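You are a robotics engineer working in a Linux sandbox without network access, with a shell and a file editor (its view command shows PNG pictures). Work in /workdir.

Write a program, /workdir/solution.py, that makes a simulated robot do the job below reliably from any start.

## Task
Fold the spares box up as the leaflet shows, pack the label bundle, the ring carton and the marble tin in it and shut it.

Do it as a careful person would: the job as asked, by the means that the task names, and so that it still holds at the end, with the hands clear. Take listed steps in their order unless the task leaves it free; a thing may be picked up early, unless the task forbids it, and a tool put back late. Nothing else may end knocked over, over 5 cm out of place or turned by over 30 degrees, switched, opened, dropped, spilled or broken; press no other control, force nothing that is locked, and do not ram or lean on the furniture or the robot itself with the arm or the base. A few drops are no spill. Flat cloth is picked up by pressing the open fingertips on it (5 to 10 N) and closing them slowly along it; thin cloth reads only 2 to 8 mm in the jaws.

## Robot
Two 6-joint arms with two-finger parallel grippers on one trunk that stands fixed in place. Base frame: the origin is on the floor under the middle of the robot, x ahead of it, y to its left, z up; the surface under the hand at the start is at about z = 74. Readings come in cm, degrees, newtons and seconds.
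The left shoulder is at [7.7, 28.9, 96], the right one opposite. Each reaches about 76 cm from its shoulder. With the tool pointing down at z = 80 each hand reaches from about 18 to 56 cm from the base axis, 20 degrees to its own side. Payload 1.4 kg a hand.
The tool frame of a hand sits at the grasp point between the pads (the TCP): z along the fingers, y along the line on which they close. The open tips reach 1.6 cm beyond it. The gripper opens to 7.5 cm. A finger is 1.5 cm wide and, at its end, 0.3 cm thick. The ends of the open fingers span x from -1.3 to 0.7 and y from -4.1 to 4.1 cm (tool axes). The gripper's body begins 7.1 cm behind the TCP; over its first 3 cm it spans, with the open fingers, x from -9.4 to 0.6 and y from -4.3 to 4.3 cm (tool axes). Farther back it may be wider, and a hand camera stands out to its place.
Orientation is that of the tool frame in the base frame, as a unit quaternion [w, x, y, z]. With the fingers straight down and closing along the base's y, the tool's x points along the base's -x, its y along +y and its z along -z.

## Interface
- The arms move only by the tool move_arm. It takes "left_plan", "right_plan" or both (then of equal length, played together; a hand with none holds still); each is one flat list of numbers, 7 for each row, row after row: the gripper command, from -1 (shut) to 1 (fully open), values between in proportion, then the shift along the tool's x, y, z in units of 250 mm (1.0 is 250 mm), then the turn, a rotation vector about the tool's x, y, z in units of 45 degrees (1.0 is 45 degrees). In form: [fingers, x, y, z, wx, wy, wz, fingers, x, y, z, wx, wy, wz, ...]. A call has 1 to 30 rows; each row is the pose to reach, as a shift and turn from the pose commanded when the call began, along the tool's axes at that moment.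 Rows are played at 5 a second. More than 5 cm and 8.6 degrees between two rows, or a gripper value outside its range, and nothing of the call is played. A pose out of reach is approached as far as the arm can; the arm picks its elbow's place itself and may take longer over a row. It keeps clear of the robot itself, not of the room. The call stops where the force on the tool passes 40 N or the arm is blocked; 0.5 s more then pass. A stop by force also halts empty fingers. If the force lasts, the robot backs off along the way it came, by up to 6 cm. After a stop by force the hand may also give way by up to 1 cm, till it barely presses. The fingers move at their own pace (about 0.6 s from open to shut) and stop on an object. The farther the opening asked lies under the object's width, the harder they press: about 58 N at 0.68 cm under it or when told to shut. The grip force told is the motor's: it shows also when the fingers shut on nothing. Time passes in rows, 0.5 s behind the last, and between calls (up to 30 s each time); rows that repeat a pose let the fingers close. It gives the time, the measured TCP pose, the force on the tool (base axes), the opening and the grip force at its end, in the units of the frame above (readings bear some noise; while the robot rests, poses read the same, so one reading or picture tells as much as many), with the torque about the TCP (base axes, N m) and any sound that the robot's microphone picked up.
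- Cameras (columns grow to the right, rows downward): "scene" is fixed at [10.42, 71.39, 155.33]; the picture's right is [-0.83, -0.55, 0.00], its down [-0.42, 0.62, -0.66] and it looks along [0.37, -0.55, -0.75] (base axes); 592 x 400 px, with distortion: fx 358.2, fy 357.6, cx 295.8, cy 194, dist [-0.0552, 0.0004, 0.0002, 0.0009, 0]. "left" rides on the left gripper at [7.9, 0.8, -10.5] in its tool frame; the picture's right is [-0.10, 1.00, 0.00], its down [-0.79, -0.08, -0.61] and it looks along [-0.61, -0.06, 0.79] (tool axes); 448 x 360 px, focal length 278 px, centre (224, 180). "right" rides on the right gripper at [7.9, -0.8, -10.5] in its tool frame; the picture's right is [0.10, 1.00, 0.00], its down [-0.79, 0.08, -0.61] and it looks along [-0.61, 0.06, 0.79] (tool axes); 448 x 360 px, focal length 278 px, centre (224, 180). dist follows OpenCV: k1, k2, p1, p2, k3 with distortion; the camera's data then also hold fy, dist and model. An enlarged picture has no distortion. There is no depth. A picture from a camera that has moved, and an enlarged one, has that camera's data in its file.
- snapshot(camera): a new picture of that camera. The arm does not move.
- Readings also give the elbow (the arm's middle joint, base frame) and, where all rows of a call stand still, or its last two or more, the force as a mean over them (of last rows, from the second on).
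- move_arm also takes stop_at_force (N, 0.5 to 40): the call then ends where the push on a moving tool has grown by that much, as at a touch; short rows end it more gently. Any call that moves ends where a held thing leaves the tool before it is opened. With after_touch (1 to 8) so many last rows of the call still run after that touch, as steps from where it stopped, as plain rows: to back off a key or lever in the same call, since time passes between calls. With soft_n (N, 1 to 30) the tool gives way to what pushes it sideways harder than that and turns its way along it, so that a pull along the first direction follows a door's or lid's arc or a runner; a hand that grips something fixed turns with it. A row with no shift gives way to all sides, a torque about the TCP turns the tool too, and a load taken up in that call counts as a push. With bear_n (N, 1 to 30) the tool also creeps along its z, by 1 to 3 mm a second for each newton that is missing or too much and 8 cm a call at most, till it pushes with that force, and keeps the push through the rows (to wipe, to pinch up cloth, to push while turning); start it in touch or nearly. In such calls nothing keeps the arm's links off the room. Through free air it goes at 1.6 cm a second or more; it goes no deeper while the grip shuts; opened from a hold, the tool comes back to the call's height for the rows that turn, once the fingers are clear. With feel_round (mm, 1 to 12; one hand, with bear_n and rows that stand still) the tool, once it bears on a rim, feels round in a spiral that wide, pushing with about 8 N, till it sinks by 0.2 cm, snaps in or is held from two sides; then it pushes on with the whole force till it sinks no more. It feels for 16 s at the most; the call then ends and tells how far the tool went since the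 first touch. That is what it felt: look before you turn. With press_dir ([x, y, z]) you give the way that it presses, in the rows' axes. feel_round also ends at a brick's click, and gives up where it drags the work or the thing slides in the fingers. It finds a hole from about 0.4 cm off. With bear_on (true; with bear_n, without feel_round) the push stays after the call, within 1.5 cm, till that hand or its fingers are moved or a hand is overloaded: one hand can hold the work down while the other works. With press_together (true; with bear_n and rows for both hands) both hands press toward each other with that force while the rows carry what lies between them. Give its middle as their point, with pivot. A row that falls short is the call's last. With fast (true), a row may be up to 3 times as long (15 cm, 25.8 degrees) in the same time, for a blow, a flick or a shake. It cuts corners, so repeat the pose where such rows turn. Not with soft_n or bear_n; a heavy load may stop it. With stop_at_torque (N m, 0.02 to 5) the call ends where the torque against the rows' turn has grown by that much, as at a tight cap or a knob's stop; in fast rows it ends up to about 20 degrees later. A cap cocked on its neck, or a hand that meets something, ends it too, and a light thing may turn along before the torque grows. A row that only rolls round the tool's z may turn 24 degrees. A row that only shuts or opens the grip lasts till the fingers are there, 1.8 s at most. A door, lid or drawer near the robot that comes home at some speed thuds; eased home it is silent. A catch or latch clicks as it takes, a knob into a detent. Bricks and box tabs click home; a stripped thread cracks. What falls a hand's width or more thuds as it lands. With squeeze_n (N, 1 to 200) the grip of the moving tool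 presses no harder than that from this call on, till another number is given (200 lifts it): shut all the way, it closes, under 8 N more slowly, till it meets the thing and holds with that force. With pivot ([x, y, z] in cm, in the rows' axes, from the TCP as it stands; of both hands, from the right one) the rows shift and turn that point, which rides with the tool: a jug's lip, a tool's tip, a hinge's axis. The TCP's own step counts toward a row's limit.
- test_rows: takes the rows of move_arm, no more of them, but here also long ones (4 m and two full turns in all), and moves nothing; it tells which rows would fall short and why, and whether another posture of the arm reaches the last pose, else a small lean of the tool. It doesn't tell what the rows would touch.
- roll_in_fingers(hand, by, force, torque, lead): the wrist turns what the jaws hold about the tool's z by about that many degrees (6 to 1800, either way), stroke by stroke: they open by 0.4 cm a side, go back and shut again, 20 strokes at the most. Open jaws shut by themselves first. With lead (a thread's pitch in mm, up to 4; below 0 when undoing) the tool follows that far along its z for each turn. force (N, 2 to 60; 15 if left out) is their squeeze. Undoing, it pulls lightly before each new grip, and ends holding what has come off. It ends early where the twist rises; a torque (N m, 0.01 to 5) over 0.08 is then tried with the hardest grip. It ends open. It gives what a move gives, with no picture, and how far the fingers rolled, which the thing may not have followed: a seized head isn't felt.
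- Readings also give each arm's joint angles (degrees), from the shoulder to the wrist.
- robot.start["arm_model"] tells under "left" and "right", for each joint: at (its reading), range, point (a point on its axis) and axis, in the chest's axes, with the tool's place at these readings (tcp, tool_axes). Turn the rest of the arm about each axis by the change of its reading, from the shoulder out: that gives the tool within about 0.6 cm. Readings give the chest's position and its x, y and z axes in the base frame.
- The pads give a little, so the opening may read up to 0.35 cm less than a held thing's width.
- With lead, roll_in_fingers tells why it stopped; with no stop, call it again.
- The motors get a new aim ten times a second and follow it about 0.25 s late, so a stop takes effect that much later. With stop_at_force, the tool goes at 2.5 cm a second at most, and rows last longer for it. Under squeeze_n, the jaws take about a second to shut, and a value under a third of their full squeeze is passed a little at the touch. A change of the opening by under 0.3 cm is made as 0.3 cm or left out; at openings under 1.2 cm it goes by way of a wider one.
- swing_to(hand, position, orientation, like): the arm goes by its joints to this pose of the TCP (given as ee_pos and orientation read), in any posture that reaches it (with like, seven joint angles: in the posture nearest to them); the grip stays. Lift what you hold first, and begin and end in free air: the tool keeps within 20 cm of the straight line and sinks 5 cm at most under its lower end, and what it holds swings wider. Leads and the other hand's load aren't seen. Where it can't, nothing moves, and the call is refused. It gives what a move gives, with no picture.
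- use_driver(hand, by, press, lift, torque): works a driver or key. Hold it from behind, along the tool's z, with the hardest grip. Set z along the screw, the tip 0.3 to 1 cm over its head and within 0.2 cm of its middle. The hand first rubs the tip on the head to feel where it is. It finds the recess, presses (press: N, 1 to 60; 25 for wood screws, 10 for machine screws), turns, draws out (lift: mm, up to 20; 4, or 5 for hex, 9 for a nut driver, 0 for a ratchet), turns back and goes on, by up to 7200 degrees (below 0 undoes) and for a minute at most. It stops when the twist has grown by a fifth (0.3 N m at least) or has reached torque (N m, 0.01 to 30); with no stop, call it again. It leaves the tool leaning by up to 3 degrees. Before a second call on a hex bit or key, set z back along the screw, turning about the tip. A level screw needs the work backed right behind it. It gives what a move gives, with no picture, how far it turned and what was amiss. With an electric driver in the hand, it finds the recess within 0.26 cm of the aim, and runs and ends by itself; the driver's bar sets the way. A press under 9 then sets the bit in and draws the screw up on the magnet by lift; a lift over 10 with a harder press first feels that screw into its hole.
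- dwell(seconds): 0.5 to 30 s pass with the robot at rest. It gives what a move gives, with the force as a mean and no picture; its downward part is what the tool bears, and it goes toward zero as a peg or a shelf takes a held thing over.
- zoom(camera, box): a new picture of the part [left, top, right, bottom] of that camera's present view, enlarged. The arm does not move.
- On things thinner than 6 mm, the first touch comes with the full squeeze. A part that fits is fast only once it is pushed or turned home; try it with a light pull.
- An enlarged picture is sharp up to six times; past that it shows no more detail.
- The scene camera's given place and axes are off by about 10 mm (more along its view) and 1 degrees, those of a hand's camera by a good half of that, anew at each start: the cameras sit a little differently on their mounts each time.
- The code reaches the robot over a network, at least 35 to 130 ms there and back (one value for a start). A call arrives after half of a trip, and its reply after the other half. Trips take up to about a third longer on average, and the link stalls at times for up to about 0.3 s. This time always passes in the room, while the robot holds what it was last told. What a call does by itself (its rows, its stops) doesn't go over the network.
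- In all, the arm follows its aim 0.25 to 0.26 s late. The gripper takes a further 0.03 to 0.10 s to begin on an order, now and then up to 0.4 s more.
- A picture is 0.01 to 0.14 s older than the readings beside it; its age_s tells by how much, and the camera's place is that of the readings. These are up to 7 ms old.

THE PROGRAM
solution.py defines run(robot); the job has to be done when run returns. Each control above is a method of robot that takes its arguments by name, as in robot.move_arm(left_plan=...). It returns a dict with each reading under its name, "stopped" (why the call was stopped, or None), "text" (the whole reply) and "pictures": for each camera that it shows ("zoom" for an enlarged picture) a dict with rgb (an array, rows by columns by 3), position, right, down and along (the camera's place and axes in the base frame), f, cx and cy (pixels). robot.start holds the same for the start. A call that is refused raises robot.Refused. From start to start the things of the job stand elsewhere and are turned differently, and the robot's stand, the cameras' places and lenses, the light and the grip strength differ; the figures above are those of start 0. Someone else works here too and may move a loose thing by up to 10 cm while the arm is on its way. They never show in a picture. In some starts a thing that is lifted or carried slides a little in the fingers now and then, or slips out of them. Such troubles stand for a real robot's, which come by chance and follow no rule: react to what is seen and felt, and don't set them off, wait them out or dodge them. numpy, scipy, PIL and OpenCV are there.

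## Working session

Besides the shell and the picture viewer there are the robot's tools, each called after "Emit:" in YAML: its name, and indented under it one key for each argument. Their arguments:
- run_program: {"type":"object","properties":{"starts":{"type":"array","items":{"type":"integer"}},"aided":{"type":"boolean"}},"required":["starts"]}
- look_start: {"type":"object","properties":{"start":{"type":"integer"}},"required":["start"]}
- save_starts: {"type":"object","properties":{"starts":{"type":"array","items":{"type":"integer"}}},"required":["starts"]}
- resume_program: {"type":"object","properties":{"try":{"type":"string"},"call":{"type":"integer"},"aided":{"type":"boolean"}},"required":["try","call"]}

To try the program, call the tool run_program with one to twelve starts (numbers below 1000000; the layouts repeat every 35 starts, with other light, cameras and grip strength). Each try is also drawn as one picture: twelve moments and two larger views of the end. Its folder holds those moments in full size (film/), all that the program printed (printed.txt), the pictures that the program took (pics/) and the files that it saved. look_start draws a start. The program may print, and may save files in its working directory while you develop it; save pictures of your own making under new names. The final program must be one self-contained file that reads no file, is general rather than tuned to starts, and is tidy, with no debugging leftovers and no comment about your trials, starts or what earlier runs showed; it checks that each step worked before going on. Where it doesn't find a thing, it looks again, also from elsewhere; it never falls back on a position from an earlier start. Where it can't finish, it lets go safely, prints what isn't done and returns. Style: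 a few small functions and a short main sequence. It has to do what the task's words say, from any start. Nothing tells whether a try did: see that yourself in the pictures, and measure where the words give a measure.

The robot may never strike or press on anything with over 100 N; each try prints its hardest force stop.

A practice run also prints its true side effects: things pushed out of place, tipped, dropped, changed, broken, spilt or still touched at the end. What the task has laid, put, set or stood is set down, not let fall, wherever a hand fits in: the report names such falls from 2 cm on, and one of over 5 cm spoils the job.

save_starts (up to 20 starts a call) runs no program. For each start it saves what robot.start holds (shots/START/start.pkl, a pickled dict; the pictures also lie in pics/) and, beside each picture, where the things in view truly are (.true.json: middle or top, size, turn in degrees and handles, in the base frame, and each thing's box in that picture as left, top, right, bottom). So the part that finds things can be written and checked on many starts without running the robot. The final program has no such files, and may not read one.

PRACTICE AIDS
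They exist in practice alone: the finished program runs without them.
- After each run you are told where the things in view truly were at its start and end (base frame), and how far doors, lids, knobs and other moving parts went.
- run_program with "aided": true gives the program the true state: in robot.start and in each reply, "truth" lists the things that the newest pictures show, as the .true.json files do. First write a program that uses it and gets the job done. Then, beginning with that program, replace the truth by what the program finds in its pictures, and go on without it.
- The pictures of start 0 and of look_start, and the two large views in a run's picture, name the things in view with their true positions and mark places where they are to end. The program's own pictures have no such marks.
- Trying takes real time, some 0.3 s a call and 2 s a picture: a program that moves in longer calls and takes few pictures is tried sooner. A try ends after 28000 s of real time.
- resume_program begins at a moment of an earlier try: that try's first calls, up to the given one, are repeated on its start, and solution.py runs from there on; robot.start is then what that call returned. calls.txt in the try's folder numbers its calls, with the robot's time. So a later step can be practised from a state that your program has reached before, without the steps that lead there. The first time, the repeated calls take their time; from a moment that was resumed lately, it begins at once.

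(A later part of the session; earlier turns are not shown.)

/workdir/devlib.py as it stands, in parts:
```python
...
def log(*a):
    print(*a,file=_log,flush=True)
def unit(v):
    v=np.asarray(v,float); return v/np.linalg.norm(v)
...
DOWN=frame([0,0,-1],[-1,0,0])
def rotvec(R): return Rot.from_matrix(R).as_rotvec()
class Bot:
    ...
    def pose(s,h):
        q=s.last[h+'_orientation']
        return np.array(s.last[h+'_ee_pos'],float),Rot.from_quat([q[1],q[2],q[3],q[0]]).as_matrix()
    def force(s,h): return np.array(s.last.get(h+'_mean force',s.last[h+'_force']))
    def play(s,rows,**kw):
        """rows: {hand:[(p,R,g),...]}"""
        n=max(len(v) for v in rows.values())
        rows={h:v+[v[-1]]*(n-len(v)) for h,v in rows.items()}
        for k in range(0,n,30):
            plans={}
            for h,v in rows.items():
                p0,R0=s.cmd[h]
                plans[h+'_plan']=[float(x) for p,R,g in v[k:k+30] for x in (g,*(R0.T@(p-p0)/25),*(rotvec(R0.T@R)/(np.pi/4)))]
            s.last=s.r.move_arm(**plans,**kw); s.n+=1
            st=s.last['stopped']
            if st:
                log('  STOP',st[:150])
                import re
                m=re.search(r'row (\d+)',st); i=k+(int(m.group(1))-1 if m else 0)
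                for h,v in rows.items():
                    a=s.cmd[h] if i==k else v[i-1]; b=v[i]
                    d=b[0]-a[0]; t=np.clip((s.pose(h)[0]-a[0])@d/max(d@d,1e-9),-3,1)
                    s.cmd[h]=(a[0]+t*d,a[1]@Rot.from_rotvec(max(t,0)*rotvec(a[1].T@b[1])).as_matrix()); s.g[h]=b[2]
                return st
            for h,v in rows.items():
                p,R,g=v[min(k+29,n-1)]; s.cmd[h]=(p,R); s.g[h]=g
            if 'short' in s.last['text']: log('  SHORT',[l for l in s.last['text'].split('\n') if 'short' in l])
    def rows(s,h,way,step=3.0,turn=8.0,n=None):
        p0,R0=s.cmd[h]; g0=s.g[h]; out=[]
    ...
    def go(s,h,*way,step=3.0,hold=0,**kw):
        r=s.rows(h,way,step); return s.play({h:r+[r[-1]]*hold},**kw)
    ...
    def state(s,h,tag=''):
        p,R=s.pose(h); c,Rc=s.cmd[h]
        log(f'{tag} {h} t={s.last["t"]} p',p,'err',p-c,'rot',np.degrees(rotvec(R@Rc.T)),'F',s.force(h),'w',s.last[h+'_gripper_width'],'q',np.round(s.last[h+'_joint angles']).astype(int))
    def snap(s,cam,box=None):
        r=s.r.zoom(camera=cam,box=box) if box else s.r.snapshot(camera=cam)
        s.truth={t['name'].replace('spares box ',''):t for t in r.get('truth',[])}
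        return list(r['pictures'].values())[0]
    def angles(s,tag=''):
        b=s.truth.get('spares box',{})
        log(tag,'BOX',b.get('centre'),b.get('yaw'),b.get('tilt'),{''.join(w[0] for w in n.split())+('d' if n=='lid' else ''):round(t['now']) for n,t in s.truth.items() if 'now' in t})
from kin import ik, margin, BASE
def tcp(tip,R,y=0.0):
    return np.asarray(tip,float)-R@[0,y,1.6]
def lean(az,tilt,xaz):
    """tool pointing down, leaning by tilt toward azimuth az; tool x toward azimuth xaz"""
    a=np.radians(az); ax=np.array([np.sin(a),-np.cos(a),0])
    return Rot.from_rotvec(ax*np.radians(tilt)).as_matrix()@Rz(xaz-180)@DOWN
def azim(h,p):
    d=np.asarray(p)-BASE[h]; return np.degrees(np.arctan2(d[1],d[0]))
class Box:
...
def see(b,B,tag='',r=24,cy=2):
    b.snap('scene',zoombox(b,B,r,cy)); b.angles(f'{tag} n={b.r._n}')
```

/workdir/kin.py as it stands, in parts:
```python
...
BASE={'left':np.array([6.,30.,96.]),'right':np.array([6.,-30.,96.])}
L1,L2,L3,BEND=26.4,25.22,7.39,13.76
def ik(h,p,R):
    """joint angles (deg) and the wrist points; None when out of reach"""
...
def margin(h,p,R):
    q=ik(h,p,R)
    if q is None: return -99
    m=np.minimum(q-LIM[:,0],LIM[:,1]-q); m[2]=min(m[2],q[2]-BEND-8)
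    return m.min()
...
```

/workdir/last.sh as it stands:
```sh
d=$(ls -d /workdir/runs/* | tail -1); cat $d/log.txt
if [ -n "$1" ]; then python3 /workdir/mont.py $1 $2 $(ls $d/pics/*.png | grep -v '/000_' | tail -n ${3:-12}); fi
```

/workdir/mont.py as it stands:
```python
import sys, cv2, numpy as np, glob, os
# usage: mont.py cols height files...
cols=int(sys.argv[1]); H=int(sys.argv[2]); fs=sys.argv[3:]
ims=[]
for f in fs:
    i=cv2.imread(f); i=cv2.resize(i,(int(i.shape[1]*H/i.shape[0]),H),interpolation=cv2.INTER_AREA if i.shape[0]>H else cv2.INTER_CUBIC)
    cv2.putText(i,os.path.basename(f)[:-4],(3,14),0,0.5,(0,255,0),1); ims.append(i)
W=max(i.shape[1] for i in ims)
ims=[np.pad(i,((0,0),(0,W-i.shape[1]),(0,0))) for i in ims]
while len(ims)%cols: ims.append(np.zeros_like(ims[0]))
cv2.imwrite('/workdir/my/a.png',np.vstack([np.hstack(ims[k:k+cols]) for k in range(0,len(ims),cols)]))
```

View /workdir/my/a.png

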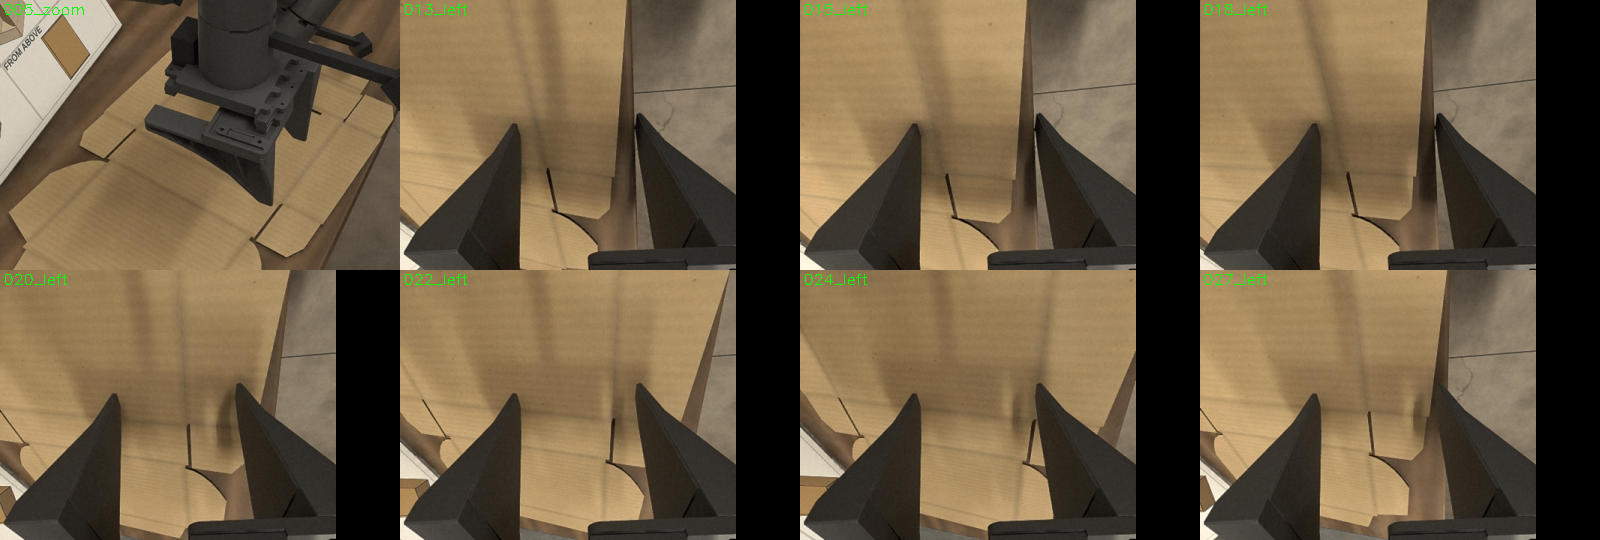

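```bash
cd /workdir; python3 - <<'E'
s=open('devlib.py').read()
s=s.replace("""            if 'short' in s.last['text']""","""            s.rec.append(({h:s.cmd[h] for h in rows},{k:v for k,v in s.last.items() if k not in('pictures','truth')})); pickle.dump(s.rec,open('rec.pkl','wb'))
            if 'short' in s.last['text']""").replace("        s.n=0\n","        s.n=0; s.rec=[]\n")
s=s.replace("""log(f'{tag} {h} t={s.last["t"]} p',p,'err',p-c,'rot',np.degrees(rotvec(R@Rc.T)),'F',s.force(h),'w',s.last[h+'_gripper_width'],'q',np.round(s.last[h+'_joint angles']).astype(int))""",
"""log(f'{tag} {h[0]} e',fm(p-c),'r',fm(np.degrees(rotvec(R@Rc.T))),'F',fm(s.force(h)),'w',s.last[h+'_gripper_width'])""")
s=s.replace("""round(t['now']) for n,t in s.truth.items() if 'now' in t})""","""round(t['now']) for n,t in s.truth.items() if abs(t.get('now',0))>0.5})""")
s=s.replace("def unit(v):","def fm(v): return ','.join('%.1f'%x for x in v)\ndef unit(v):")
s+='''
def truebox(b,B):
    see(b,B); t=b.truth['spares box']; ax=b.truth.get('front wall',{}).get('axis')
    return Box(t['centre'],t['yaw'])
def drag(b,B,c,yaw,n=2):
    for i in range(n):
        T=Box(c,yaw)
        R0=lean(0,0,B.yaw+180); R1=lean(0,0,yaw+180)
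        b.go('left',(tcp(B(0,5,4),R0),R0,1))
        b.go('left',(tcp(B(0,5,-0.8),R0),R0,1),step=1,hold=1)
        d=unit(T(0,5)-B(0,5))*1.5
        b.go('left',(tcp(T(0,5,-0.8)+d,R1),R1,1),step=1,hold=1); b.state('left','drag')
        b.go('left',(tcp(T(0,5,-0.8),R1),R1,1),(tcp(T(0,5,5),R1),R1,1))
        B=truebox(b,T)
        if np.linalg.norm(B.c-T.c)<1: break
    return B
'''
open('devlib.py','w').write(s)
E
cat > solution.py <<'E'
import sys; sys.path.insert(0,'/workdir')
from devlib import *
def run(robot):
    b=Bot(robot); B=Box([44.7,16.2],-4)
    B=drag(b,B,[35,10],0)
    Rl=lean(B.yaw,10,B.yaw-90); yb=3.75*np.sign(Rl[:,1]@-B.R[:,0])
    def L(x,z,tag=None,st=1):
        b.go('left',(tcp(B(x,3,z),Rl,yb),Rl),step=st,hold=2)
        if tag: b.state('left',(x,z)); b.snap('left'); b.angles()
    L(-17,5,st=3)
    hp=B(2,-5); a=azim('right',hp); Rr=lean(a,15,a+180)
    b.go('right',(tcp(hp+[0,0,3],Rr),Rr,-1),hold=2)
    b.go('right',(tcp(hp+[0,0,-2],Rr),Rr),step=1,hold=2); b.state('right')
    L(-17,-1.0)
    L(-14.5,-1.0,1); L(-14,0.5,1); L(-13.5,1.5,1); L(-12,2.,1); L(-10.5,2.,1); L(-16,2.,1)
E
```

```text
(no output)
```

Emit:
run_program:
  starts: [19]
  aided: true

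```text
start 19: the program ran to its end; ended at 35 s after 26 calls; force stops 0; side effects: sp box is still touched; picture: runs/011_start19/film.png
truly, at the start (base frame, cm): spares box middle [44.7, 16.2, 74.1], turned -4.0 degrees; label bundle middle [55.2, -19.2, 74.9], turned -164.0 degrees; spares box inside top [44.7, 16.3, 74.3], turned -4.0 degrees; ring carton middle [63.3, -8.6, 75.0], turned -128.0 degrees; marble tin middle [43.2, -15.2, 75.0], turned -51.0 degrees; spares box left side middle [31.9, 17.0, 74.1], turned to 0.0 degrees (shut 90.0, open 0.0); spares box left front ear middle [31.3, 6.5, 74.1], turned to -0.0 degrees (shut 90.0, open 0.0); spindle gear middle [43.9, -28.5, 77.5], turned -90.0 degrees; spares box front wall middle [44.1, 5.6, 74.1], turned to -0.0 degrees (shut 90.0, open 0.0); spares box left back ear middle [32.6, 27.5, 74.1], turned to 0.0 degrees (shut 90.0, open 0.0); big gear middle [34.4, -36.5, 77.0], turned -90.0 degrees; spares box wall top middle [43.9, 2.6, 74.1], turned to -0.0 degrees (shut 90.0, open 0.0); spindle gear middle [52.4, -28.5, 77.5], turned -90.0 degrees; spares box inner wall middle [43.7, -0.3, 74.1], turned to -0.0 degrees (shut 90.0, open 0.0); spares box back wall middle [45.4, 26.7, 74.1], turned to -0.0 degrees (shut 90.0, open 0.0); idler gear middle [45.4, -37.5, 75.4], turned -90.0 degrees
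truly, at the end (base frame, cm): spares box middle [37.7, 10.8, 74.1], turned -7.0 degrees; spares box inside top [37.7, 11.0, 74.3], turned -7.0 degrees; ring carton middle [63.3, -8.6, 75.0], turned -128.0 degrees; marble tin middle [43.2, -15.2, 75.0], turned -51.0 degrees; spares box left side middle [24.9, 12.3, 74.2], turned to 1.1 degrees (shut 90.0, open 0.0); spares box front wall middle [36.5, 0.3, 74.2], turned to 0.0 degrees (shut 90.0, open 0.0); spares box wall top middle [36.1, -2.7, 74.2], turned to 0.0 degrees (shut 90.0, open 0.0); spares box left back ear middle [26.2, 22.7, 74.2], turned to 0.0 degrees (shut 90.0, open 0.0); spares box inner wall middle [35.8, -5.6, 74.2], turned to 0.0 degrees (shut 90.0, open 0.0); spares box right front ear middle [49.2, -1.1, 74.2], turned to 0.0 degrees (shut 90.0, open 0.0); spares box right side middle [50.4, 9.3, 74.2], turned to 0.0 degrees (shut 90.0, open 0.0); spares box left front ear middle [23.8, 1.8, 74.2], turned to 0.0 degrees (shut 90.0, open 0.0); spares box back wall middle [38.9, 21.3, 74.1], turned to -0.0 degrees (shut 90.0, open 0.0); spares box left lid wing middle [28.4, 33.0, 74.2], turned to 0.0 degrees (shut 90.0, open 0.0); spares box right back ear middle [51.6, 19.8, 74.2], turned to 0.0 degrees (shut 90.0, open 0.0); spares box lid middle [40.0, 31.3, 74.1], turned to 0.0 degrees (shut 90.0, open 0.0)
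truly, parts that move: spares box left side turns from 90 (shut) to 0 (open) degrees: 0 at the start, 0 to 1.1 on the way, 1.1 at the end; spares box left front ear turns from 90 (shut) to 0 (open) degrees: -0 at the start, -0 to -0 on the way, 0 at the end; spares box front wall turns from 90 (shut) to 0 (open) degrees: -0 at the start, -0 to -0 on the way, 0 at the end; spares box left back ear turns from 90 (shut) to 0 (open) degrees: 0 at the start, 0 to 0 on the way, 0 at the end; spares box wall top turns from 90 (shut) to 0 (open) degrees: -0 at the start, -0 to -0 on the way, 0 at the end; spares box inner wall turns from 90 (shut) to 0 (open) degrees: -0 at the start, -0 to -0 on the way, 0 at the end; spares box back wall turns from 90 (shut) to 0 (open) degrees: -0 at the start, -0 to -0 on the way, -0 at the end; spares box right side turns from 90 (shut) to 0 (open) degrees: 0 at the start, 0 to 0 on the way, 0 at the end
```

```bash
cd /workdir; ./last.sh 4 240 8 | cut -c1-130
```

```text
drag l e 3.0,-0.2,1.2 r -0.7,-4.9,0.2 F 5.3,0.6,7.5 w 7.48
 n=6 BOX [39.4, 12.0, 74.2] -6.0 0 {}
drag l e 2.8,0.0,1.2 r -0.7,-5.2,-0.3 F 5.3,1.0,7.3 w 7.48
 n=11 BOX [37.5, 10.7, 74.2] -6.0 0 {}
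 r e 0.1,0.3,2.9 r 1.0,-0.1,-0.4 F -2.0,-2.0,8.4 w 0.0
(-14.5, -1.0) l e -2.1,0.4,0.3 r -0.0,4.0,-0.9 F -11.1,5.2,20.6 w 7.45
 BOX [37.5, 10.7, 74.1] -6.0 0 {}
(-14, 0.5) l e -1.4,0.2,-0.6 r 0.1,2.7,-0.8 F -1.9,-0.5,-2.2 w 7.51
 BOX [37.6, 10.7, 74.1] -6.0 0 {}
(-13.5, 1.5) l e -0.6,0.1,-0.4 r 0.0,1.1,-0.3 F -0.6,-0.2,-2.0 w 7.51
 BOX [37.7, 10.8, 74.1] -7.0 0 {'ls': 1}
(-12, 2.0) l e -0.3,-0.1,0.1 r -0.5,0.0,0.0 F -1.5,0.1,-0.1 w 7.51
 BOX [37.7, 10.8, 74.1] -7.0 0 {'ls': 1}
(-10.5, 2.0) l e -0.1,-0.1,0.2 r -0.6,-0.4,0.2 F -2.4,0.7,0.6 w 7.51
 BOX [37.7, 10.8, 74.1] -7.0 0 {'ls': 1}
(-16, 2.0) l e -0.2,0.0,-0.3 r 0.0,1.0,-0.3 F 1.8,-0.3,-1.4 w 7.51
 BOX [37.7, 10.8, 74.1] -7.0 0 {'ls': 1}
```

View /workdir/my/a.png

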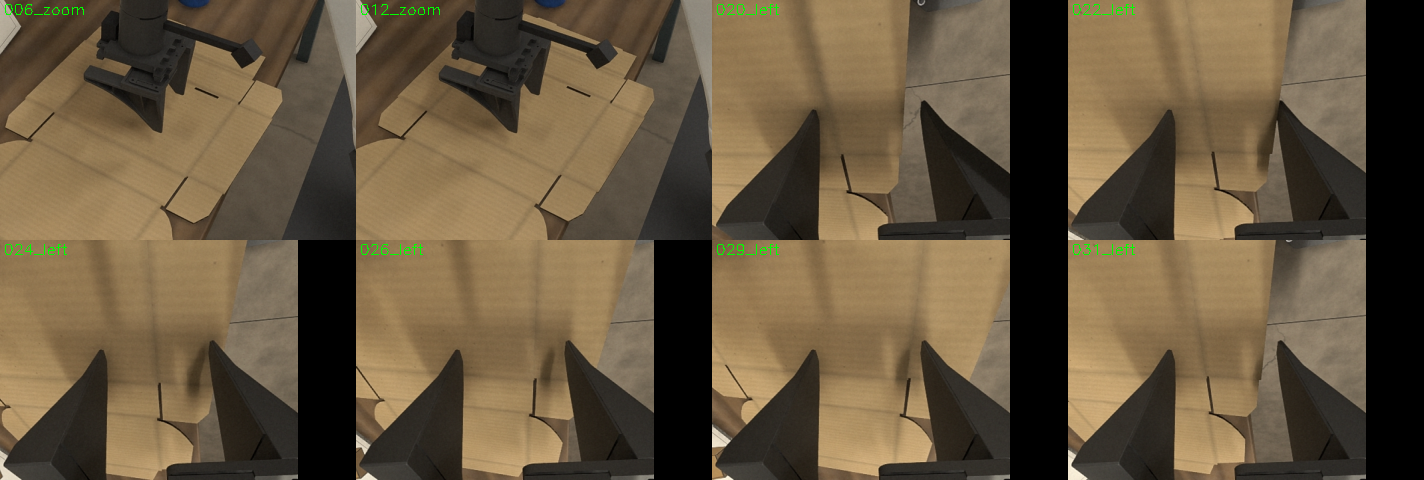

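```bash
cd /workdir; cat > solution.py <<'E'
import sys; sys.path.insert(0,'/workdir')
from devlib import *
def run(robot):
    b=Bot(robot); B=Box([37.5,10.7],-6)
    B=drag(b,B,[33,10],0,1)
    def L(x,z,tag=None,st=1,t=28):
        Rl=lean(B.yaw,t,B.yaw-90); yb=3.75*np.sign(Rl[:,1]@-B.R[:,0])
        b.go('left',(tcp(B(x,3,z),Rl,yb),Rl),step=st,hold=2)
        if tag: b.state('left',(x,z)); b.snap('left'); b.angles()
    L(-16.5,5,st=3)
    hp=B(2,-5); a=azim('right',hp); Rr=lean(a,15,a+180)
    b.go('right',(tcp(hp+[0,0,3],Rr),Rr,-1),hold=2)
    b.go('right',(tcp(hp+[0,0,-2],Rr),Rr),step=1,hold=2); b.state('right')
    L(-16.5,-1.8)
    L(-14.,-1.8,1); L(-14,0.0,1); L(-13.5,1.,1); L(-12,1.5,1,t=15); L(-10.,2.,1,t=10); L(-16,2.,1,t=10)
E
```

```text
(no output)
```

Emit:
resume_program:
  try: "runs/011_start19"
  call: 11
  aided: true

```text
start 19: the program ran to its end; ended at 45 s after 22 calls; force stops 0; side effects: sp box is still touched; picture: runs/012_start19/film.png
truly, at the start (base frame, cm): spares box middle [44.7, 16.2, 74.1], turned -4.0 degrees; label bundle middle [55.2, -19.2, 74.9], turned -164.0 degrees; spares box inside top [44.7, 16.3, 74.3], turned -4.0 degrees; ring carton middle [63.3, -8.6, 75.0], turned -128.0 degrees; marble tin middle [43.2, -15.2, 75.0], turned -51.0 degrees; spares box left side middle [31.9, 17.0, 74.1], turned to 0.0 degrees (shut 90.0, open 0.0); spares box left front ear middle [31.3, 6.5, 74.1], turned to -0.0 degrees (shut 90.0, open 0.0); spindle gear middle [43.9, -28.5, 77.5], turned -90.0 degrees; spares box front wall middle [44.1, 5.6, 74.1], turned to -0.0 degrees (shut 90.0, open 0.0); spares box left back ear middle [32.6, 27.5, 74.1], turned to 0.0 degrees (shut 90.0,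 open 0.0); big gear middle [34.4, -36.5, 77.0], turned -90.0 degrees; spares box wall top middle [43.9, 2.6, 74.1], turned to -0.0 degrees (shut 90.0, open 0.0); spindle gear middle [52.4, -28.5, 77.5], turned -90.0 degrees; spares box inner wall middle [43.7, -0.3, 74.1], turned to -0.0 degrees (shut 90.0, open 0.0); spares box back wall middle [45.4, 26.7, 74.1], turned to -0.0 degrees (shut 90.0, open 0.0); idler gear middle [45.4, -37.5, 75.4], turned -90.0 degrees
truly, at the end (base frame, cm): spares box middle [35.7, 10.3, 74.1], turned -6.0 degrees; label bundle middle [55.2, -19.2, 74.9], turned -164.0 degrees; spares box inside top [35.7, 10.4, 74.3], turned -6.0 degrees; ring carton middle [63.3, -8.6, 75.0], turned -128.0 degrees; marble tin middle [43.2, -15.2, 75.0], turned -51.0 degrees; spares box front wall middle [34.7, -0.3, 74.1], turned to 0.0 degrees (shut 90.0, open 0.0); spares box wall top middle [34.4, -3.3, 74.2], turned to 0.0 degrees (shut 90.0, open 0.0); spares box inner wall middle [34.1, -6.2, 74.2], turned to 0.0 degrees (shut 90.0, open 0.0); spares box left side middle [22.9, 11.5, 74.2], turned to 0.0 degrees (shut 90.0, open 0.0); spares box right front ear middle [47.4, -1.4, 74.2], turned to 0.0 degrees (shut 90.0, open 0.0); spares box right side middle [48.5, 9.0, 74.2], turned to 0.0 degrees (shut 90.0, open 0.0); spares box left back ear middle [24.0, 21.9, 74.2], turned to 0.0 degrees (shut 90.0, open 0.0); spares box back wall middle [36.7, 20.8, 74.2], turned to 0.0 degrees (shut 90.0, open 0.0); spares box left front ear middle [21.9, 1.0, 74.2], turned to 0.0 degrees (shut 90.0, open 0.0); spares box right back ear middle [49.5, 19.5, 74.2], turned to 0.0 degrees (shut 90.0, open 0.0); spares box left lid wing middle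 [26.0, 32.2, 74.2], turned to 0.0 degrees (shut 90.0, open 0.0)
truly, parts that move: spares box left side turns from 90 (shut) to 0 (open) degrees: 0 at the start, 0 to 0 on the way, 0 at the end; spares box left front ear turns from 90 (shut) to 0 (open) degrees: -0 at the start, -0 to -0 on the way, 0 at the end; spares box front wall turns from 90 (shut) to 0 (open) degrees: -0 at the start, -0 to -0 on the way, 0 at the end; spares box left back ear turns from 90 (shut) to 0 (open) degrees: 0 at the start, 0 to 0 on the way, 0 at the end; spares box wall top turns from 90 (shut) to 0 (open) degrees: -0 at the start, -0 to -0 on the way, 0 at the end; spares box inner wall turns from 90 (shut) to 0 (open) degrees: -0 at the start, -0 to -0 on the way, 0 at the end; spares box back wall turns from 90 (shut) to 0 (open) degrees: -0 at the start, -0 to -0 on the way, 0 at the end; spares box right side turns from 90 (shut) to 0 (open) degrees: 0 at the start, 0 to 0 on the way, 0 at the end
```

```bash
cd /workdir; ./last.sh 3 240 6 | cut -c1-130
```

```text
drag l e 3.5,-0.3,1.2 r -0.7,-7.3,-0.0 F 5.7,-0.1,6.9 w 7.48
 n=7 BOX [35.7, 10.2, 74.1] -6.0 0 {}
  SHORT ["left hand out of reach, approached as far as the arm can: row 9 (row 9: the arm would meet the robot's body; short by 0.
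 r e 0.1,0.2,2.9 r 0.9,-0.1,-0.5 F -1.2,-1.6,9.0 w 0.0
  SHORT ["left hand out of reach, approached as far as the arm can: row 1 (row 1: the arm would meet the robot's body; short by 0.
(-14.0, -1.8) l e 1.4,-0.2,5.4 r 5.5,4.4,-16.9 F -2.4,0.4,0.5 w 7.51
 BOX [35.7, 10.2, 74.1] -6.0 0 {}
(-14, 0.0) l e 1.9,-0.7,5.2 r 5.3,4.1,-17.2 F 0.4,0.3,-1.8 w 7.51
 BOX [35.7, 10.2, 74.1] -6.0 0 {}
(-13.5, 1.0) l e 1.9,-1.0,5.1 r 5.5,4.3,-17.2 F 0.1,0.1,-2.1 w 7.51
 BOX [35.7, 10.2, 74.1] -6.0 0 {}
(-12, 1.5) l e 2.1,-1.5,5.5 r 5.3,2.7,-16.8 F -1.9,0.8,0.3 w 7.51
 BOX [35.7, 10.3, 74.1] -6.0 0 {}
(-10.0, 2.0) l e 1.7,-2.2,5.4 r 5.6,2.5,-16.9 F -2.6,0.9,-0.1 w 7.51
 BOX [35.7, 10.3, 74.1] -6.0 0 {}
(-16, 2.0) l e 3.0,-0.6,5.8 r 5.6,3.0,-17.2 F 2.3,-0.7,-0.0 w 7.51
 BOX [35.7, 10.3, 74.1] -6.0 0 {}
```

View /workdir/my/a.png

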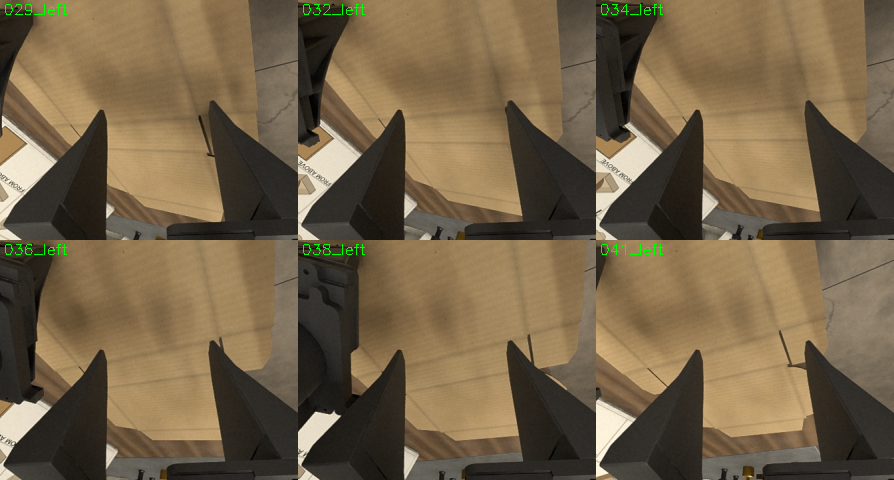

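```bash
cd /workdir; cat >> kin.py <<'E'

def fk(h,q):
    """TCP position, rotation, and joint axes/points"""
    sg=-1 if h=='left' else 1
    a,q2,q3,q4,side,roll=np.radians([sg*q[0],q[1],q[2],q[3],sg*(90-q[4]),sg*q[5]])
    e=np.array([np.cos(a),np.sin(a),0]); s=np.array([-np.sin(a),np.cos(a),0]); u=np.array([0,0,1.])
    d=lambda t: e*np.sin(t)+u*np.cos(t)
    p2=BASE[h]+2*e; p3=p2+L1*d(q2); p4=p3+L2*d(q2+q3-np.radians(BEND)); pit=q2+q3+q4; W=p4+L3*d(pit)
    n=d(pit+np.pi/2); z=d(pit)*np.cos(side)+s*np.sin(side)
    x=n*np.cos(roll)+np.cross(z,n)*np.sin(roll); R=np.column_stack([x,np.cross(z,x),z])
    ax5=np.cross(d(pit),s)*-sg
    return W+R@[4.43,0,16.63],R,np.array([sg*u,s,s,s,ax5,sg*z]),np.array([BASE[h],p2,p3,p4,W,W])
def jac(h,q,at=None):
    p,R,ax,pt=fk(h,q)
    return np.vstack([np.cross(ax,((p if at is None else at)-pt)/100).T,ax.T])
E
python3 - <<'E'
import pickle,numpy as np
from kin import *
np.set_printoptions(precision=2,suppress=True,linewidth=150)
D=[]
for cm,r in pickle.load(open('runs/011_start19/rec.pkl','rb')):
    for h,(p,R) in cm.items():
        q=np.delete(r[h+'_joint angles'],2); qc=ik(h,p,R)
        qq=r[h+'_orientation']; qm=ik(h,r[h+'_ee_pos'],Rot.from_quat([*qq[1:],qq[0]]).as_matrix())
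        tau=jac(h,q).T@np.r_[r[h+'_force'],r[h+'_moment']]
        D.append((qm-qc,tau,fk(h,q)[0]-r[h+'_ee_pos']))
D=[d for d in D]
X=np.array([d[0] for d in D]);T=np.array([d[1] for d in D])
print(np.abs(np.array([d[2] for d in D])).max(0))
for j in range(6):
    k=(np.radians(X[:,j])@T[:,j])/(np.radians(X[:,j])@np.radians(X[:,j])); print(j,k,np.std(T[:,j]-k*np.radians(X[:,j])),np.std(T[:,j]))
print(np.c_[X,T][:24])
E
```

```text
[0.08 0.07 0.04]
0 34.66447291078692 0.29742867591778943 0.42476948733284653
1 56.70854579623354 1.047224841618885 1.5040371807617996
2 71.59460256683437 0.465674683433433 1.3123494017194708
3 11.219989609581175 0.522551768000843 0.6027200663421534
4 9.171471087439663 0.12316423108443351 0.19159947181095688
5 1.5648079678309503 0.06118168760383522 0.06549786652967793
[[ 0.24 -0.18  0.1   0.47 -0.42  1.14  0.13  0.51  1.29  0.98 -0.14  0.06]
 [ 0.14 -1.15 -0.73  1.11 -0.44  0.59  0.34 -2.35 -1.4  -0.02 -0.02  0.09]
 [-1.1  -1.03 -2.67 -1.06  1.47 -0.93 -1.05 -3.31 -3.09 -0.92  0.33 -0.  ]
 [ 0.32  1.    0.33 -1.4   0.66  0.55 -0.08  0.33 -0.2  -0.39  0.09  0.04]
 [ 0.34 -1.05  0.66 -1.14  0.48  1.86 -0.11  0.4   1.17  0.83  0.03 -0.  ]
 [ 0.18 -1.58 -0.32  1.28  0.31  0.22 -0.27 -0.59  0.02  0.34  0.03  0.01]
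 [-1.15 -1.54 -1.79 -1.65  1.52 -1.56 -1.04 -3.19 -3.   -0.89  0.38 -0.13]
 [ 0.12  0.82  0.36 -1.45  0.5   0.01 -0.02  0.25  0.1  -0.1   0.09 -0.02]
 [-0.97  0.66 -0.77  0.83 -0.95 -1.37 -0.13 -0.24 -0.74 -0.4   0.05  0.03]
 [ 0.06 -0.91  1.09  0.18 -0.42  0.68 -0.21  0.53  1.25  0.98  0.05  0.04]
 [-0.05 -3.23 -0.89  3.35 -0.45  0.54  0.72 -3.79 -1.43  0.46 -0.26  0.11]
 [-0.78 -0.61 -0.33  0.72 -0.94 -0.98 -0.34 -0.59 -0.78 -0.34  0.17  0.05]
 [ 0.14 -2.42  1.11  4.75 -2.06 -0.45  0.13 -2.87  1.25  1.15 -0.42 -0.12]
 [ 0.28  0.93  0.87  0.56 -1.29 -0.3   0.23  0.65  0.75  0.26 -0.13 -0.04]
 [ 0.18  0.55  0.43  0.04 -0.53 -0.09  0.13  0.22  0.07 -0.04 -0.13  0.03]
 [ 0.28 -0.57  0.72 -0.35 -0.44  0.37  0.13 -0.01  0.2   0.09 -0.11  0.  ]
 [ 0.15 -0.83  0.76 -0.57 -0.26  0.37  0.32  0.33  1.09  0.61 -0.19 -0.11]
 [-0.24  1.11 -0.34  0.05 -0.56 -0.51 -0.   -0.17 -0.52 -0.28  0.    0.02]]
```

```bash
cd /workdir; python3 - <<'E'
s=open('devlib.py').read()
s=s.replace("""if 'short' in s.last['text']: log('  SHORT',[l for l in s.last['text'].split('\\n') if 'short' in l])""",
"""if 'short by' in s.last['text']:
                log('  SHORT',[l[:10]+l[l.find('('):] for l in s.last['text'].split('\\n') if 'short' in l])
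                for h in rows: s.cmd[h]=s.pose(h)
                return 'short'""")
s=s.replace("d=unit(T(0,5)-B(0,5))*1.5","d=unit(T(0,5)-B(0,5))*3")
open('devlib.py','w').write(s)
E
cat > solution.py <<'E'
import sys; sys.path.insert(0,'/workdir')
from devlib import *
def run(robot):
    b=Bot(robot); B=Box([43.5,12.6],-3)
    b.go('right',([30,-25,98],DOWN))
    B=drag(b,B,[39.5,8],0,2)
    def L(x,z,tag=None,st=1,t=22):
        Rl=lean(B.yaw,t,B.yaw-90); yb=3.75*np.sign(Rl[:,1]@-B.R[:,0])
        b.go('left',(tcp(B(x,3,z),Rl,yb),Rl),step=st,hold=2)
        if tag: b.state('left',(x,z)); b.snap('left'); b.angles()
    L(-16.5,5,st=3)
    hp=B(2,-5); a=azim('right',hp); Rr=lean(a,15,a+180)
    b.go('right',(tcp(hp+[0,0,3],Rr),Rr,-1),hold=2)
    b.go('right',(tcp(hp+[0,0,-2],Rr),Rr),step=1,hold=2); b.state('right')
    L(-16.5,-1.6)
    L(-14.,-1.6,1); L(-14,0.0,1); L(-13.5,1.,1); L(-12,1.5,1,t=15); L(-10.,2.,1,t=10); L(-16,2.,1,t=10)
E
```

```text
(no output)
```

Emit:
run_program:
  starts: [14]
  aided: true

```text
start 14: the program ran to its end; ended at 33 s after 27 calls; force stops 0; side effects: sp box is still touched; picture: runs/013_start14/film.png
truly, at the start (base frame, cm): spares box middle [43.5, 12.6, 74.1], turned -3.0 degrees; label bundle middle [59.5, -14.6, 74.9], turned 75.0 degrees; spares box inside top [43.5, 12.8, 74.3], turned -3.0 degrees; ring carton middle [45.4, -14.7, 75.0], turned 28.0 degrees; marble tin middle [40.1, -25.0, 75.0], turned -162.0 degrees; spares box left side middle [30.7, 13.3, 74.1], turned to 0.0 degrees (shut 90.0, open 0.0); spares box left back ear middle [31.3, 23.8, 74.1], turned to 0.0 degrees (shut 90.0, open 0.0); spares box left front ear middle [30.1, 2.8, 74.1], turned to -0.0 degrees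 (shut 90.0, open 0.0); spares box back wall middle [44.1, 23.2, 74.1], turned to -0.0 degrees (shut 90.0, open 0.0); big gear middle [39.4, -36.5, 77.0], turned -90.0 degrees; spares box front wall middle [42.9, 2.0, 74.1], turned to -0.0 degrees (shut 90.0, open 0.0); spares box wall top middle [42.7, -0.9, 74.1], turned to -0.0 degrees (shut 90.0, open 0.0); spares box left lid wing middle [33.0, 34.2, 74.1], turned to 0.0 degrees (shut 90.0, open 0.0); gear guard middle [40.4, -61.0, 75.2], turned -90.0 degrees; spares box inner wall middle [42.5, -3.9, 74.1], turned to -0.0 degrees (shut 90.0, open 0.0); spares box lid middle [44.7, 33.2, 74.1], turned to 0.0 degrees (shut 90.0, open 0.0)
truly, at the end (base frame, cm): spares box middle [39.8, 8.1, 74.1], turned -3.0 degrees; label bundle middle [59.5, -14.6, 74.9], turned 75.0 degrees; spares box inside top [39.8, 8.2, 74.3], turned -3.0 degrees; ring carton middle [45.3, -15.0, 75.0], turned 26.0 degrees; marble tin middle [40.1, -25.0, 75.0], turned -162.0 degrees; spares box front wall middle [39.1, -2.5, 74.2], turned to 0.0 degrees (shut 90.0, open 0.0); spares box left side middle [27.0, 8.8, 74.2], turned to 0.0 degrees (shut 90.0, open 0.0); spares box wall top middle [39.0, -5.5, 74.2], turned to 0.0 degrees (shut 90.0, open 0.0); spares box left back ear middle [27.6, 19.3, 74.2], turned to 0.0 degrees (shut 90.0, open 0.0); spares box back wall middle [40.4, 18.6, 74.2], turned to 0.0 degrees (shut 90.0, open 0.0); spares box inner wall middle [38.8, -8.4, 74.2], turned to 0.0 degrees (shut 90.0, open 0.0); spares box right front ear middle [51.9, -3.2, 74.2], turned to 0.0 degrees (shut 90.0, open 0.0); spares box right side middle [52.5, 7.3, 74.2], turned to 0.0 degrees (shut 90.0, open 0.0); spares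 box left front ear middle [26.4, -1.7, 74.2], turned to 0.0 degrees (shut 90.0, open 0.0); spares box left lid wing middle [29.3, 29.7, 74.2], turned to 0.0 degrees (shut 90.0, open 0.0); spares box lid middle [41.0, 28.7, 74.2], turned to -0.0 degrees (shut 90.0, open 0.0)
truly, parts that move: spares box left side turns from 90 (shut) to 0 (open) degrees: 0 at the start, 0 to 0 on the way, 0 at the end; spares box left back ear turns from 90 (shut) to 0 (open) degrees: 0 at the start, 0 to 0 on the way, 0 at the end; spares box left front ear turns from 90 (shut) to 0 (open) degrees: -0 at the start, -0 to -0 on the way, 0 at the end; spares box back wall turns from 90 (shut) to 0 (open) degrees: -0 at the start, -0 to -0 on the way, 0 at the end; spares box front wall turns from 90 (shut) to 0 (open) degrees: -0 at the start, -0 to -0 on the way, 0 at the end; spares box wall top turns from 90 (shut) to 0 (open) degrees: -0 at the start, -0 to -0 on the way, 0 at the end; spares box left lid wing turns from 90 (shut) to 0 (open) degrees: 0 at the start, 0 to 0 on the way, 0 at the end; spares box inner wall turns from 90 (shut) to 0 (open) degrees: -0 at the start, -0 to -0 on the way, 0 at the end
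```

```bash
cd /workdir; ./last.sh 3 240 6 | cut -c1-130
```

```text
drag l e 2.2,0.6,1.1 r 0.6,-3.8,-0.1 F 5.6,0.8,7.7 w 7.49
 n=7 BOX [40.9, 9.7, 74.2] -4.0 0 {}
drag l e 2.0,0.5,1.1 r 0.5,-3.4,-0.3 F 4.0,0.7,7.3 w 7.49
 n=12 BOX [39.7, 8.1, 74.2] -3.0 0 {}
  SHORT ['left hand (row 12: joint 6 at its end (1 is at the shoulder); short by 1.0 cm and 7.0 degrees)']
 r e 0.3,0.4,2.7 r 0.9,-0.4,-0.4 F -1.2,-0.9,7.7 w 0.0
  SHORT ['left hand (row 1: joint 6 at its end (1 is at the shoulder); short by 0.6 cm and 1.0 degrees)']
  SHORT ['left hand (row 2: joint 6 at its end (1 is at the shoulder); short by 1.0 cm and 1.0 degrees)']
(-14.0, -1.6) l e 0.0,0.0,0.0 r 0.0,0.0,0.0 F -0.4,0.2,2.1 w 7.49
 BOX [39.8, 8.1, 74.1] -3.0 0 {}
  SHORT ['left hand (row 1: joint 6 at its end (1 is at the shoulder); short by 0.4 cm and 1.0 degrees)']
(-14, 0.0) l e 0.0,0.0,0.0 r 0.0,0.0,0.0 F 0.0,-0.3,2.2 w 7.49
 BOX [39.8, 8.1, 74.1] -3.0 0 {}
  SHORT ['left hand (row 1: joint 6 at its end (1 is at the shoulder); short by 0.3 cm and 1.0 degrees)']
(-13.5, 1.0) l e 0.0,0.0,0.0 r 0.0,0.0,0.0 F -0.1,-0.8,2.4 w 7.49
 BOX [39.8, 8.1, 74.1] -3.0 0 {}
  SHORT ['left hand (row 3: joint 6 at its end (1 is at the shoulder); short by 0.7 cm and 2.0 degrees)']
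(-12, 1.5) l e 0.0,0.0,0.0 r 0.0,0.0,0.0 F -2.4,2.2,1.6 w 7.49
 BOX [39.8, 8.1, 74.1] -3.0 0 {}
(-10.0, 2.0) l e 0.2,-0.1,0.2 r -0.4,-0.5,0.7 F -2.3,0.6,0.9 w 7.49
 BOX [39.8, 8.1, 74.1] -3.0 0 {}
  SHORT ['left hand (row 3: joint 6 at its end (1 is at the shoulder); short by 1.1 cm and 0.0 degrees)']
(-16, 2.0) l e 0.0,0.0,0.0 r 0.0,0.0,0.0 F 1.7,-1.3,-1.0 w 7.49
 BOX [39.8, 8.1, 74.1] -3.0 0 {}
```

View /workdir/my/a.png

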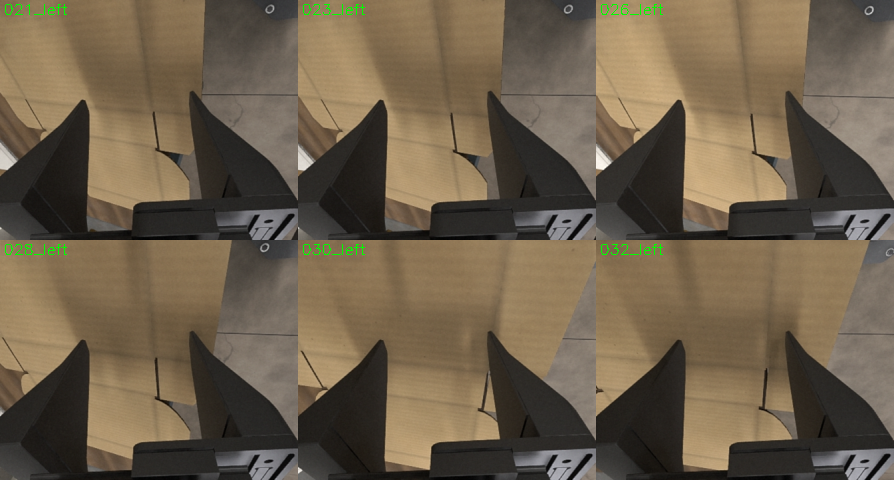

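```bash
cd /workdir; python3 - <<'E'
s=open('devlib.py').read()
s=s.replace("""        for k in range(0,n,30):
""","""        for h,v in rows.items():
            w=min(v,key=lambda r:margin(h,r[0],r[1]))
            if margin(h,w[0],w[1])<1: log('  LIMIT',h,fm(w[0]),ik(h,w[0],w[1]))
        for k in range(0,n,30):
""")
open('devlib.py','w').write(s)
E
cat > solution.py <<'E'
import sys; sys.path.insert(0,'/workdir')
from devlib import *
def run(robot):
    b=Bot(robot); B=Box([39.7,8.1],-3)
    def L(x,z,tag=None,st=1,t=22):
        Rl=lean(B.yaw,t,B.yaw+90); yb=3.75*np.sign(Rl[:,1]@-B.R[:,0])
        b.go('left',(tcp(B(x,4,z),Rl,yb),Rl),step=st,hold=2)
        if tag: b.state('left',(x,z)); b.snap('left'); b.angles()
    L(-16.5,5,st=3)
    hp=B(3,-5); a=azim('right',hp); Rr=lean(a,15,a+180)
    b.go('right',(tcp(hp+[0,0,3],Rr),Rr,-1),hold=2)
    b.go('right',(tcp(hp+[0,0,-2],Rr),Rr),step=1,hold=2); b.state('right')
    L(-16.5,-1.6)
    L(-14.,-1.6,1); L(-14,0.0,1); L(-13.5,1.,1); L(-12,1.5,1,t=15); L(-10.,2.,1,t=10); L(-16,2.,1,t=10)
E
```

```text
(no output)
```

Emit:
resume_program:
  try: "runs/013_start14"
  call: 11
  aided: true

```text
start 14: the program ran to its end; ended at 37 s after 16 calls; force stops 0; side effects: sp box is still touched; picture: runs/014_start14/film.png
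truly, at the start (base frame, cm): spares box middle [43.5, 12.6, 74.1], turned -3.0 degrees; label bundle middle [59.5, -14.6, 74.9], turned 75.0 degrees; spares box inside top [43.5, 12.8, 74.3], turned -3.0 degrees; ring carton middle [45.4, -14.7, 75.0], turned 28.0 degrees; marble tin middle [40.1, -25.0, 75.0], turned -162.0 degrees; spares box left side middle [30.7, 13.3, 74.1], turned to 0.0 degrees (shut 90.0, open 0.0); spares box left back ear middle [31.3, 23.8, 74.1], turned to 0.0 degrees (shut 90.0, open 0.0); spares box left front ear middle [30.1, 2.8, 74.1], turned to -0.0 degrees (shut 90.0, open 0.0); spares box back wall middle [44.1, 23.2, 74.1], turned to -0.0 degrees (shut 90.0, open 0.0); big gear middle [39.4, -36.5, 77.0], turned -90.0 degrees; spares box front wall middle [42.9, 2.0, 74.1], turned to -0.0 degrees (shut 90.0, open 0.0); spares box wall top middle [42.7, -0.9, 74.1], turned to -0.0 degrees (shut 90.0, open 0.0); spares box left lid wing middle [33.0, 34.2, 74.1], turned to 0.0 degrees (shut 90.0, open 0.0); gear guard middle [40.4, -61.0, 75.2], turned -90.0 degrees; spares box inner wall middle [42.5, -3.9, 74.1], turned to -0.0 degrees (shut 90.0, open 0.0); spares box lid middle [44.7, 33.2, 74.1], turned to 0.0 degrees (shut 90.0, open 0.0)
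truly, at the end (base frame, cm): spares box middle [40.1, 8.3, 74.1], turned -5.0 degrees; label bundle middle [59.5, -14.6, 74.9], turned 75.0 degrees; spares box inside top [40.1, 8.4, 74.3], turned -5.0 degrees; ring carton middle [45.3, -15.0, 75.0], turned 26.0 degrees; spares box left side middle [27.3, 9.3, 74.2], turned to 1.1 degrees (shut 90.0, open 0.0); spares box front wall middle [39.2, -2.3, 74.2], turned to 0.0 degrees (shut 90.0, open 0.0); spares box left back ear middle [28.2, 19.8, 74.2], turned to 0.1 degrees (shut 90.0, open 0.0); spares box wall top middle [38.9, -5.3, 74.2], turned to 0.0 degrees (shut 90.0, open 0.0); spares box right front ear middle [52.0, -3.3, 74.2], turned to 0.0 degrees (shut 90.0, open 0.0); spares box right side middle [52.8, 7.2, 74.2], turned to 0.0 degrees (shut 90.0, open 0.0); spares box inner wall middle [38.7, -8.2, 74.2], turned to 0.0 degrees (shut 90.0, open 0.0); spares box back wall middle [40.9, 18.8, 74.1], turned to -0.0 degrees (shut 90.0, open 0.0); spares box left front ear middle [26.4, -1.2, 74.2], turned to 0.0 degrees (shut 90.0, open 0.0); spares box left lid wing middle [30.1, 30.1, 74.2], turned to 0.0 degrees (shut 90.0, open 0.0); spares box right back ear middle [53.7, 17.7, 74.2], turned to 0.0 degrees (shut 90.0, open 0.0); spares box lid middle [41.7, 28.8, 74.1], turned to 0.0 degrees (shut 90.0, open 0.0)
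truly, parts that move: spares box left side turns from 90 (shut) to 0 (open) degrees: 0 at the start, -0.8 to 2.8 on the way, 1.1 at the end; spares box left back ear turns from 90 (shut) to 0 (open) degrees: 0 at the start, 0 to 0.1 on the way, 0.1 at the end; spares box left front ear turns from 90 (shut) to 0 (open) degrees: -0 at the start, -0 to -0 on the way, 0 at the end; spares box back wall turns from 90 (shut) to 0 (open) degrees: -0 at the start, -0 to -0 on the way, -0 at the end; spares box front wall turns from 90 (shut) to 0 (open) degrees: -0 at the start, -0 to -0 on the way, 0 at the end; spares box wall top turns from 90 (shut) to 0 (open) degrees: -0 at the start, -0 to -0 on the way, 0 at the end; spares box left lid wing turns from 90 (shut) to 0 (open) degrees: 0 at the start, 0 to 0 on the way, 0 at the end; spares box inner wall turns from 90 (shut) to 0 (open) degrees: -0 at the start, -0 to -0 on the way, 0 at the end
```

```bash
cd /workdir; ./last.sh 3 240 6 | cut -c1-130
```

```text
 r e 0.6,0.2,2.6 r 0.5,-0.3,-0.6 F -3.2,-2.8,9.1 w 0.0
(-14.0, -1.6) l e -0.6,0.3,0.6 r -0.1,0.8,-0.4 F -3.5,1.1,1.5 w 7.49
 BOX [39.8, 8.1, 74.2] -3.0 0 {'ls': -1}
(-14, 0.0) l e -0.7,0.4,-0.1 r 0.6,1.4,-0.4 F -0.9,-0.2,-2.8 w 7.49
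 BOX [39.8, 8.1, 74.1] -4.0 0 {'ls': 3}
(-13.5, 1.0) l e -0.7,0.4,0.0 r 0.8,1.4,-0.2 F -0.8,0.0,-2.4 w 7.49
 BOX [40.1, 8.3, 74.1] -5.0 0 {'ls': 1}
(-12, 1.5) l e 0.1,-0.1,0.9 r -0.6,-1.0,0.2 F -1.8,1.2,0.7 w 7.49
 BOX [40.1, 8.3, 74.1] -5.0 0 {'ls': 1}
  SHORT ['left hand (row 2: the arm would meet the other arm; short by 0.6 cm and 1.0 degrees)']
(-10.0, 2.0) l e 0.0,0.0,0.0 r 0.0,0.0,0.0 F -2.6,1.7,1.3 w 7.49
 BOX [40.1, 8.3, 74.1] -5.0 0 {'ls': 1}
(-16, 2.0) l e 0.2,0.2,-0.5 r 1.2,1.1,-0.4 F 2.1,-1.5,-1.7 w 7.49
 BOX [40.1, 8.3, 74.1] -5.0 0 {'ls': 1}
```

View /workdir/my/a.png

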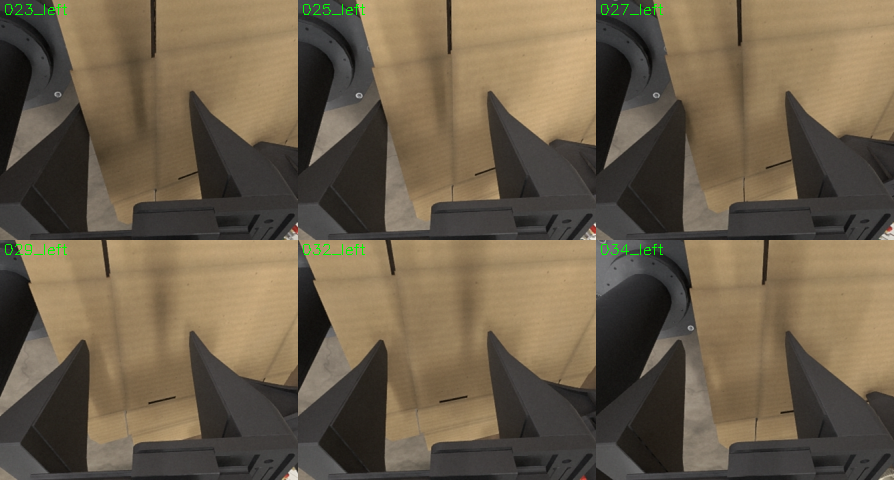

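```bash
cd /workdir; cat > solution.py <<'E'
import sys; sys.path.insert(0,'/workdir')
from devlib import *
def run(robot):
    b=Bot(robot); B=Box([39.7,8.1],-3)
    def pose(ax,z,w,t,g=None):
        R=lean(B.yaw,t,B.yaw+90); ya=w/2*np.sign(R[:,1]@B.R[:,0])
        return (tcp(B(ax,0,z),R,ya),R,w/3.75-1 if g is None else g)
    def rep(t): b.state('left',t); b.snap('left'); b.angles()
    b.go('left',pose(-8.6,3,7.5,8),hold=2)
    b.go('left',pose(-8.6,-1.5,7.5,8),step=1,hold=2); rep('down')
    b.go('left',pose(-8.6,-1.5,6.9,8,-1),hold=6,squeeze_n=7); rep('sq')
    for t in (3,-3,-9,-15,-22):
        w=b.last['left_gripper_width']
        b.go('left',pose(-8.6,-1.5,w,t,-1),step=0.2,hold=2); rep(t)
    b.go('left',pose(-8.6,-1.5,7.5,t,1),hold=2); rep('open')
E
```

```text
(no output)
```

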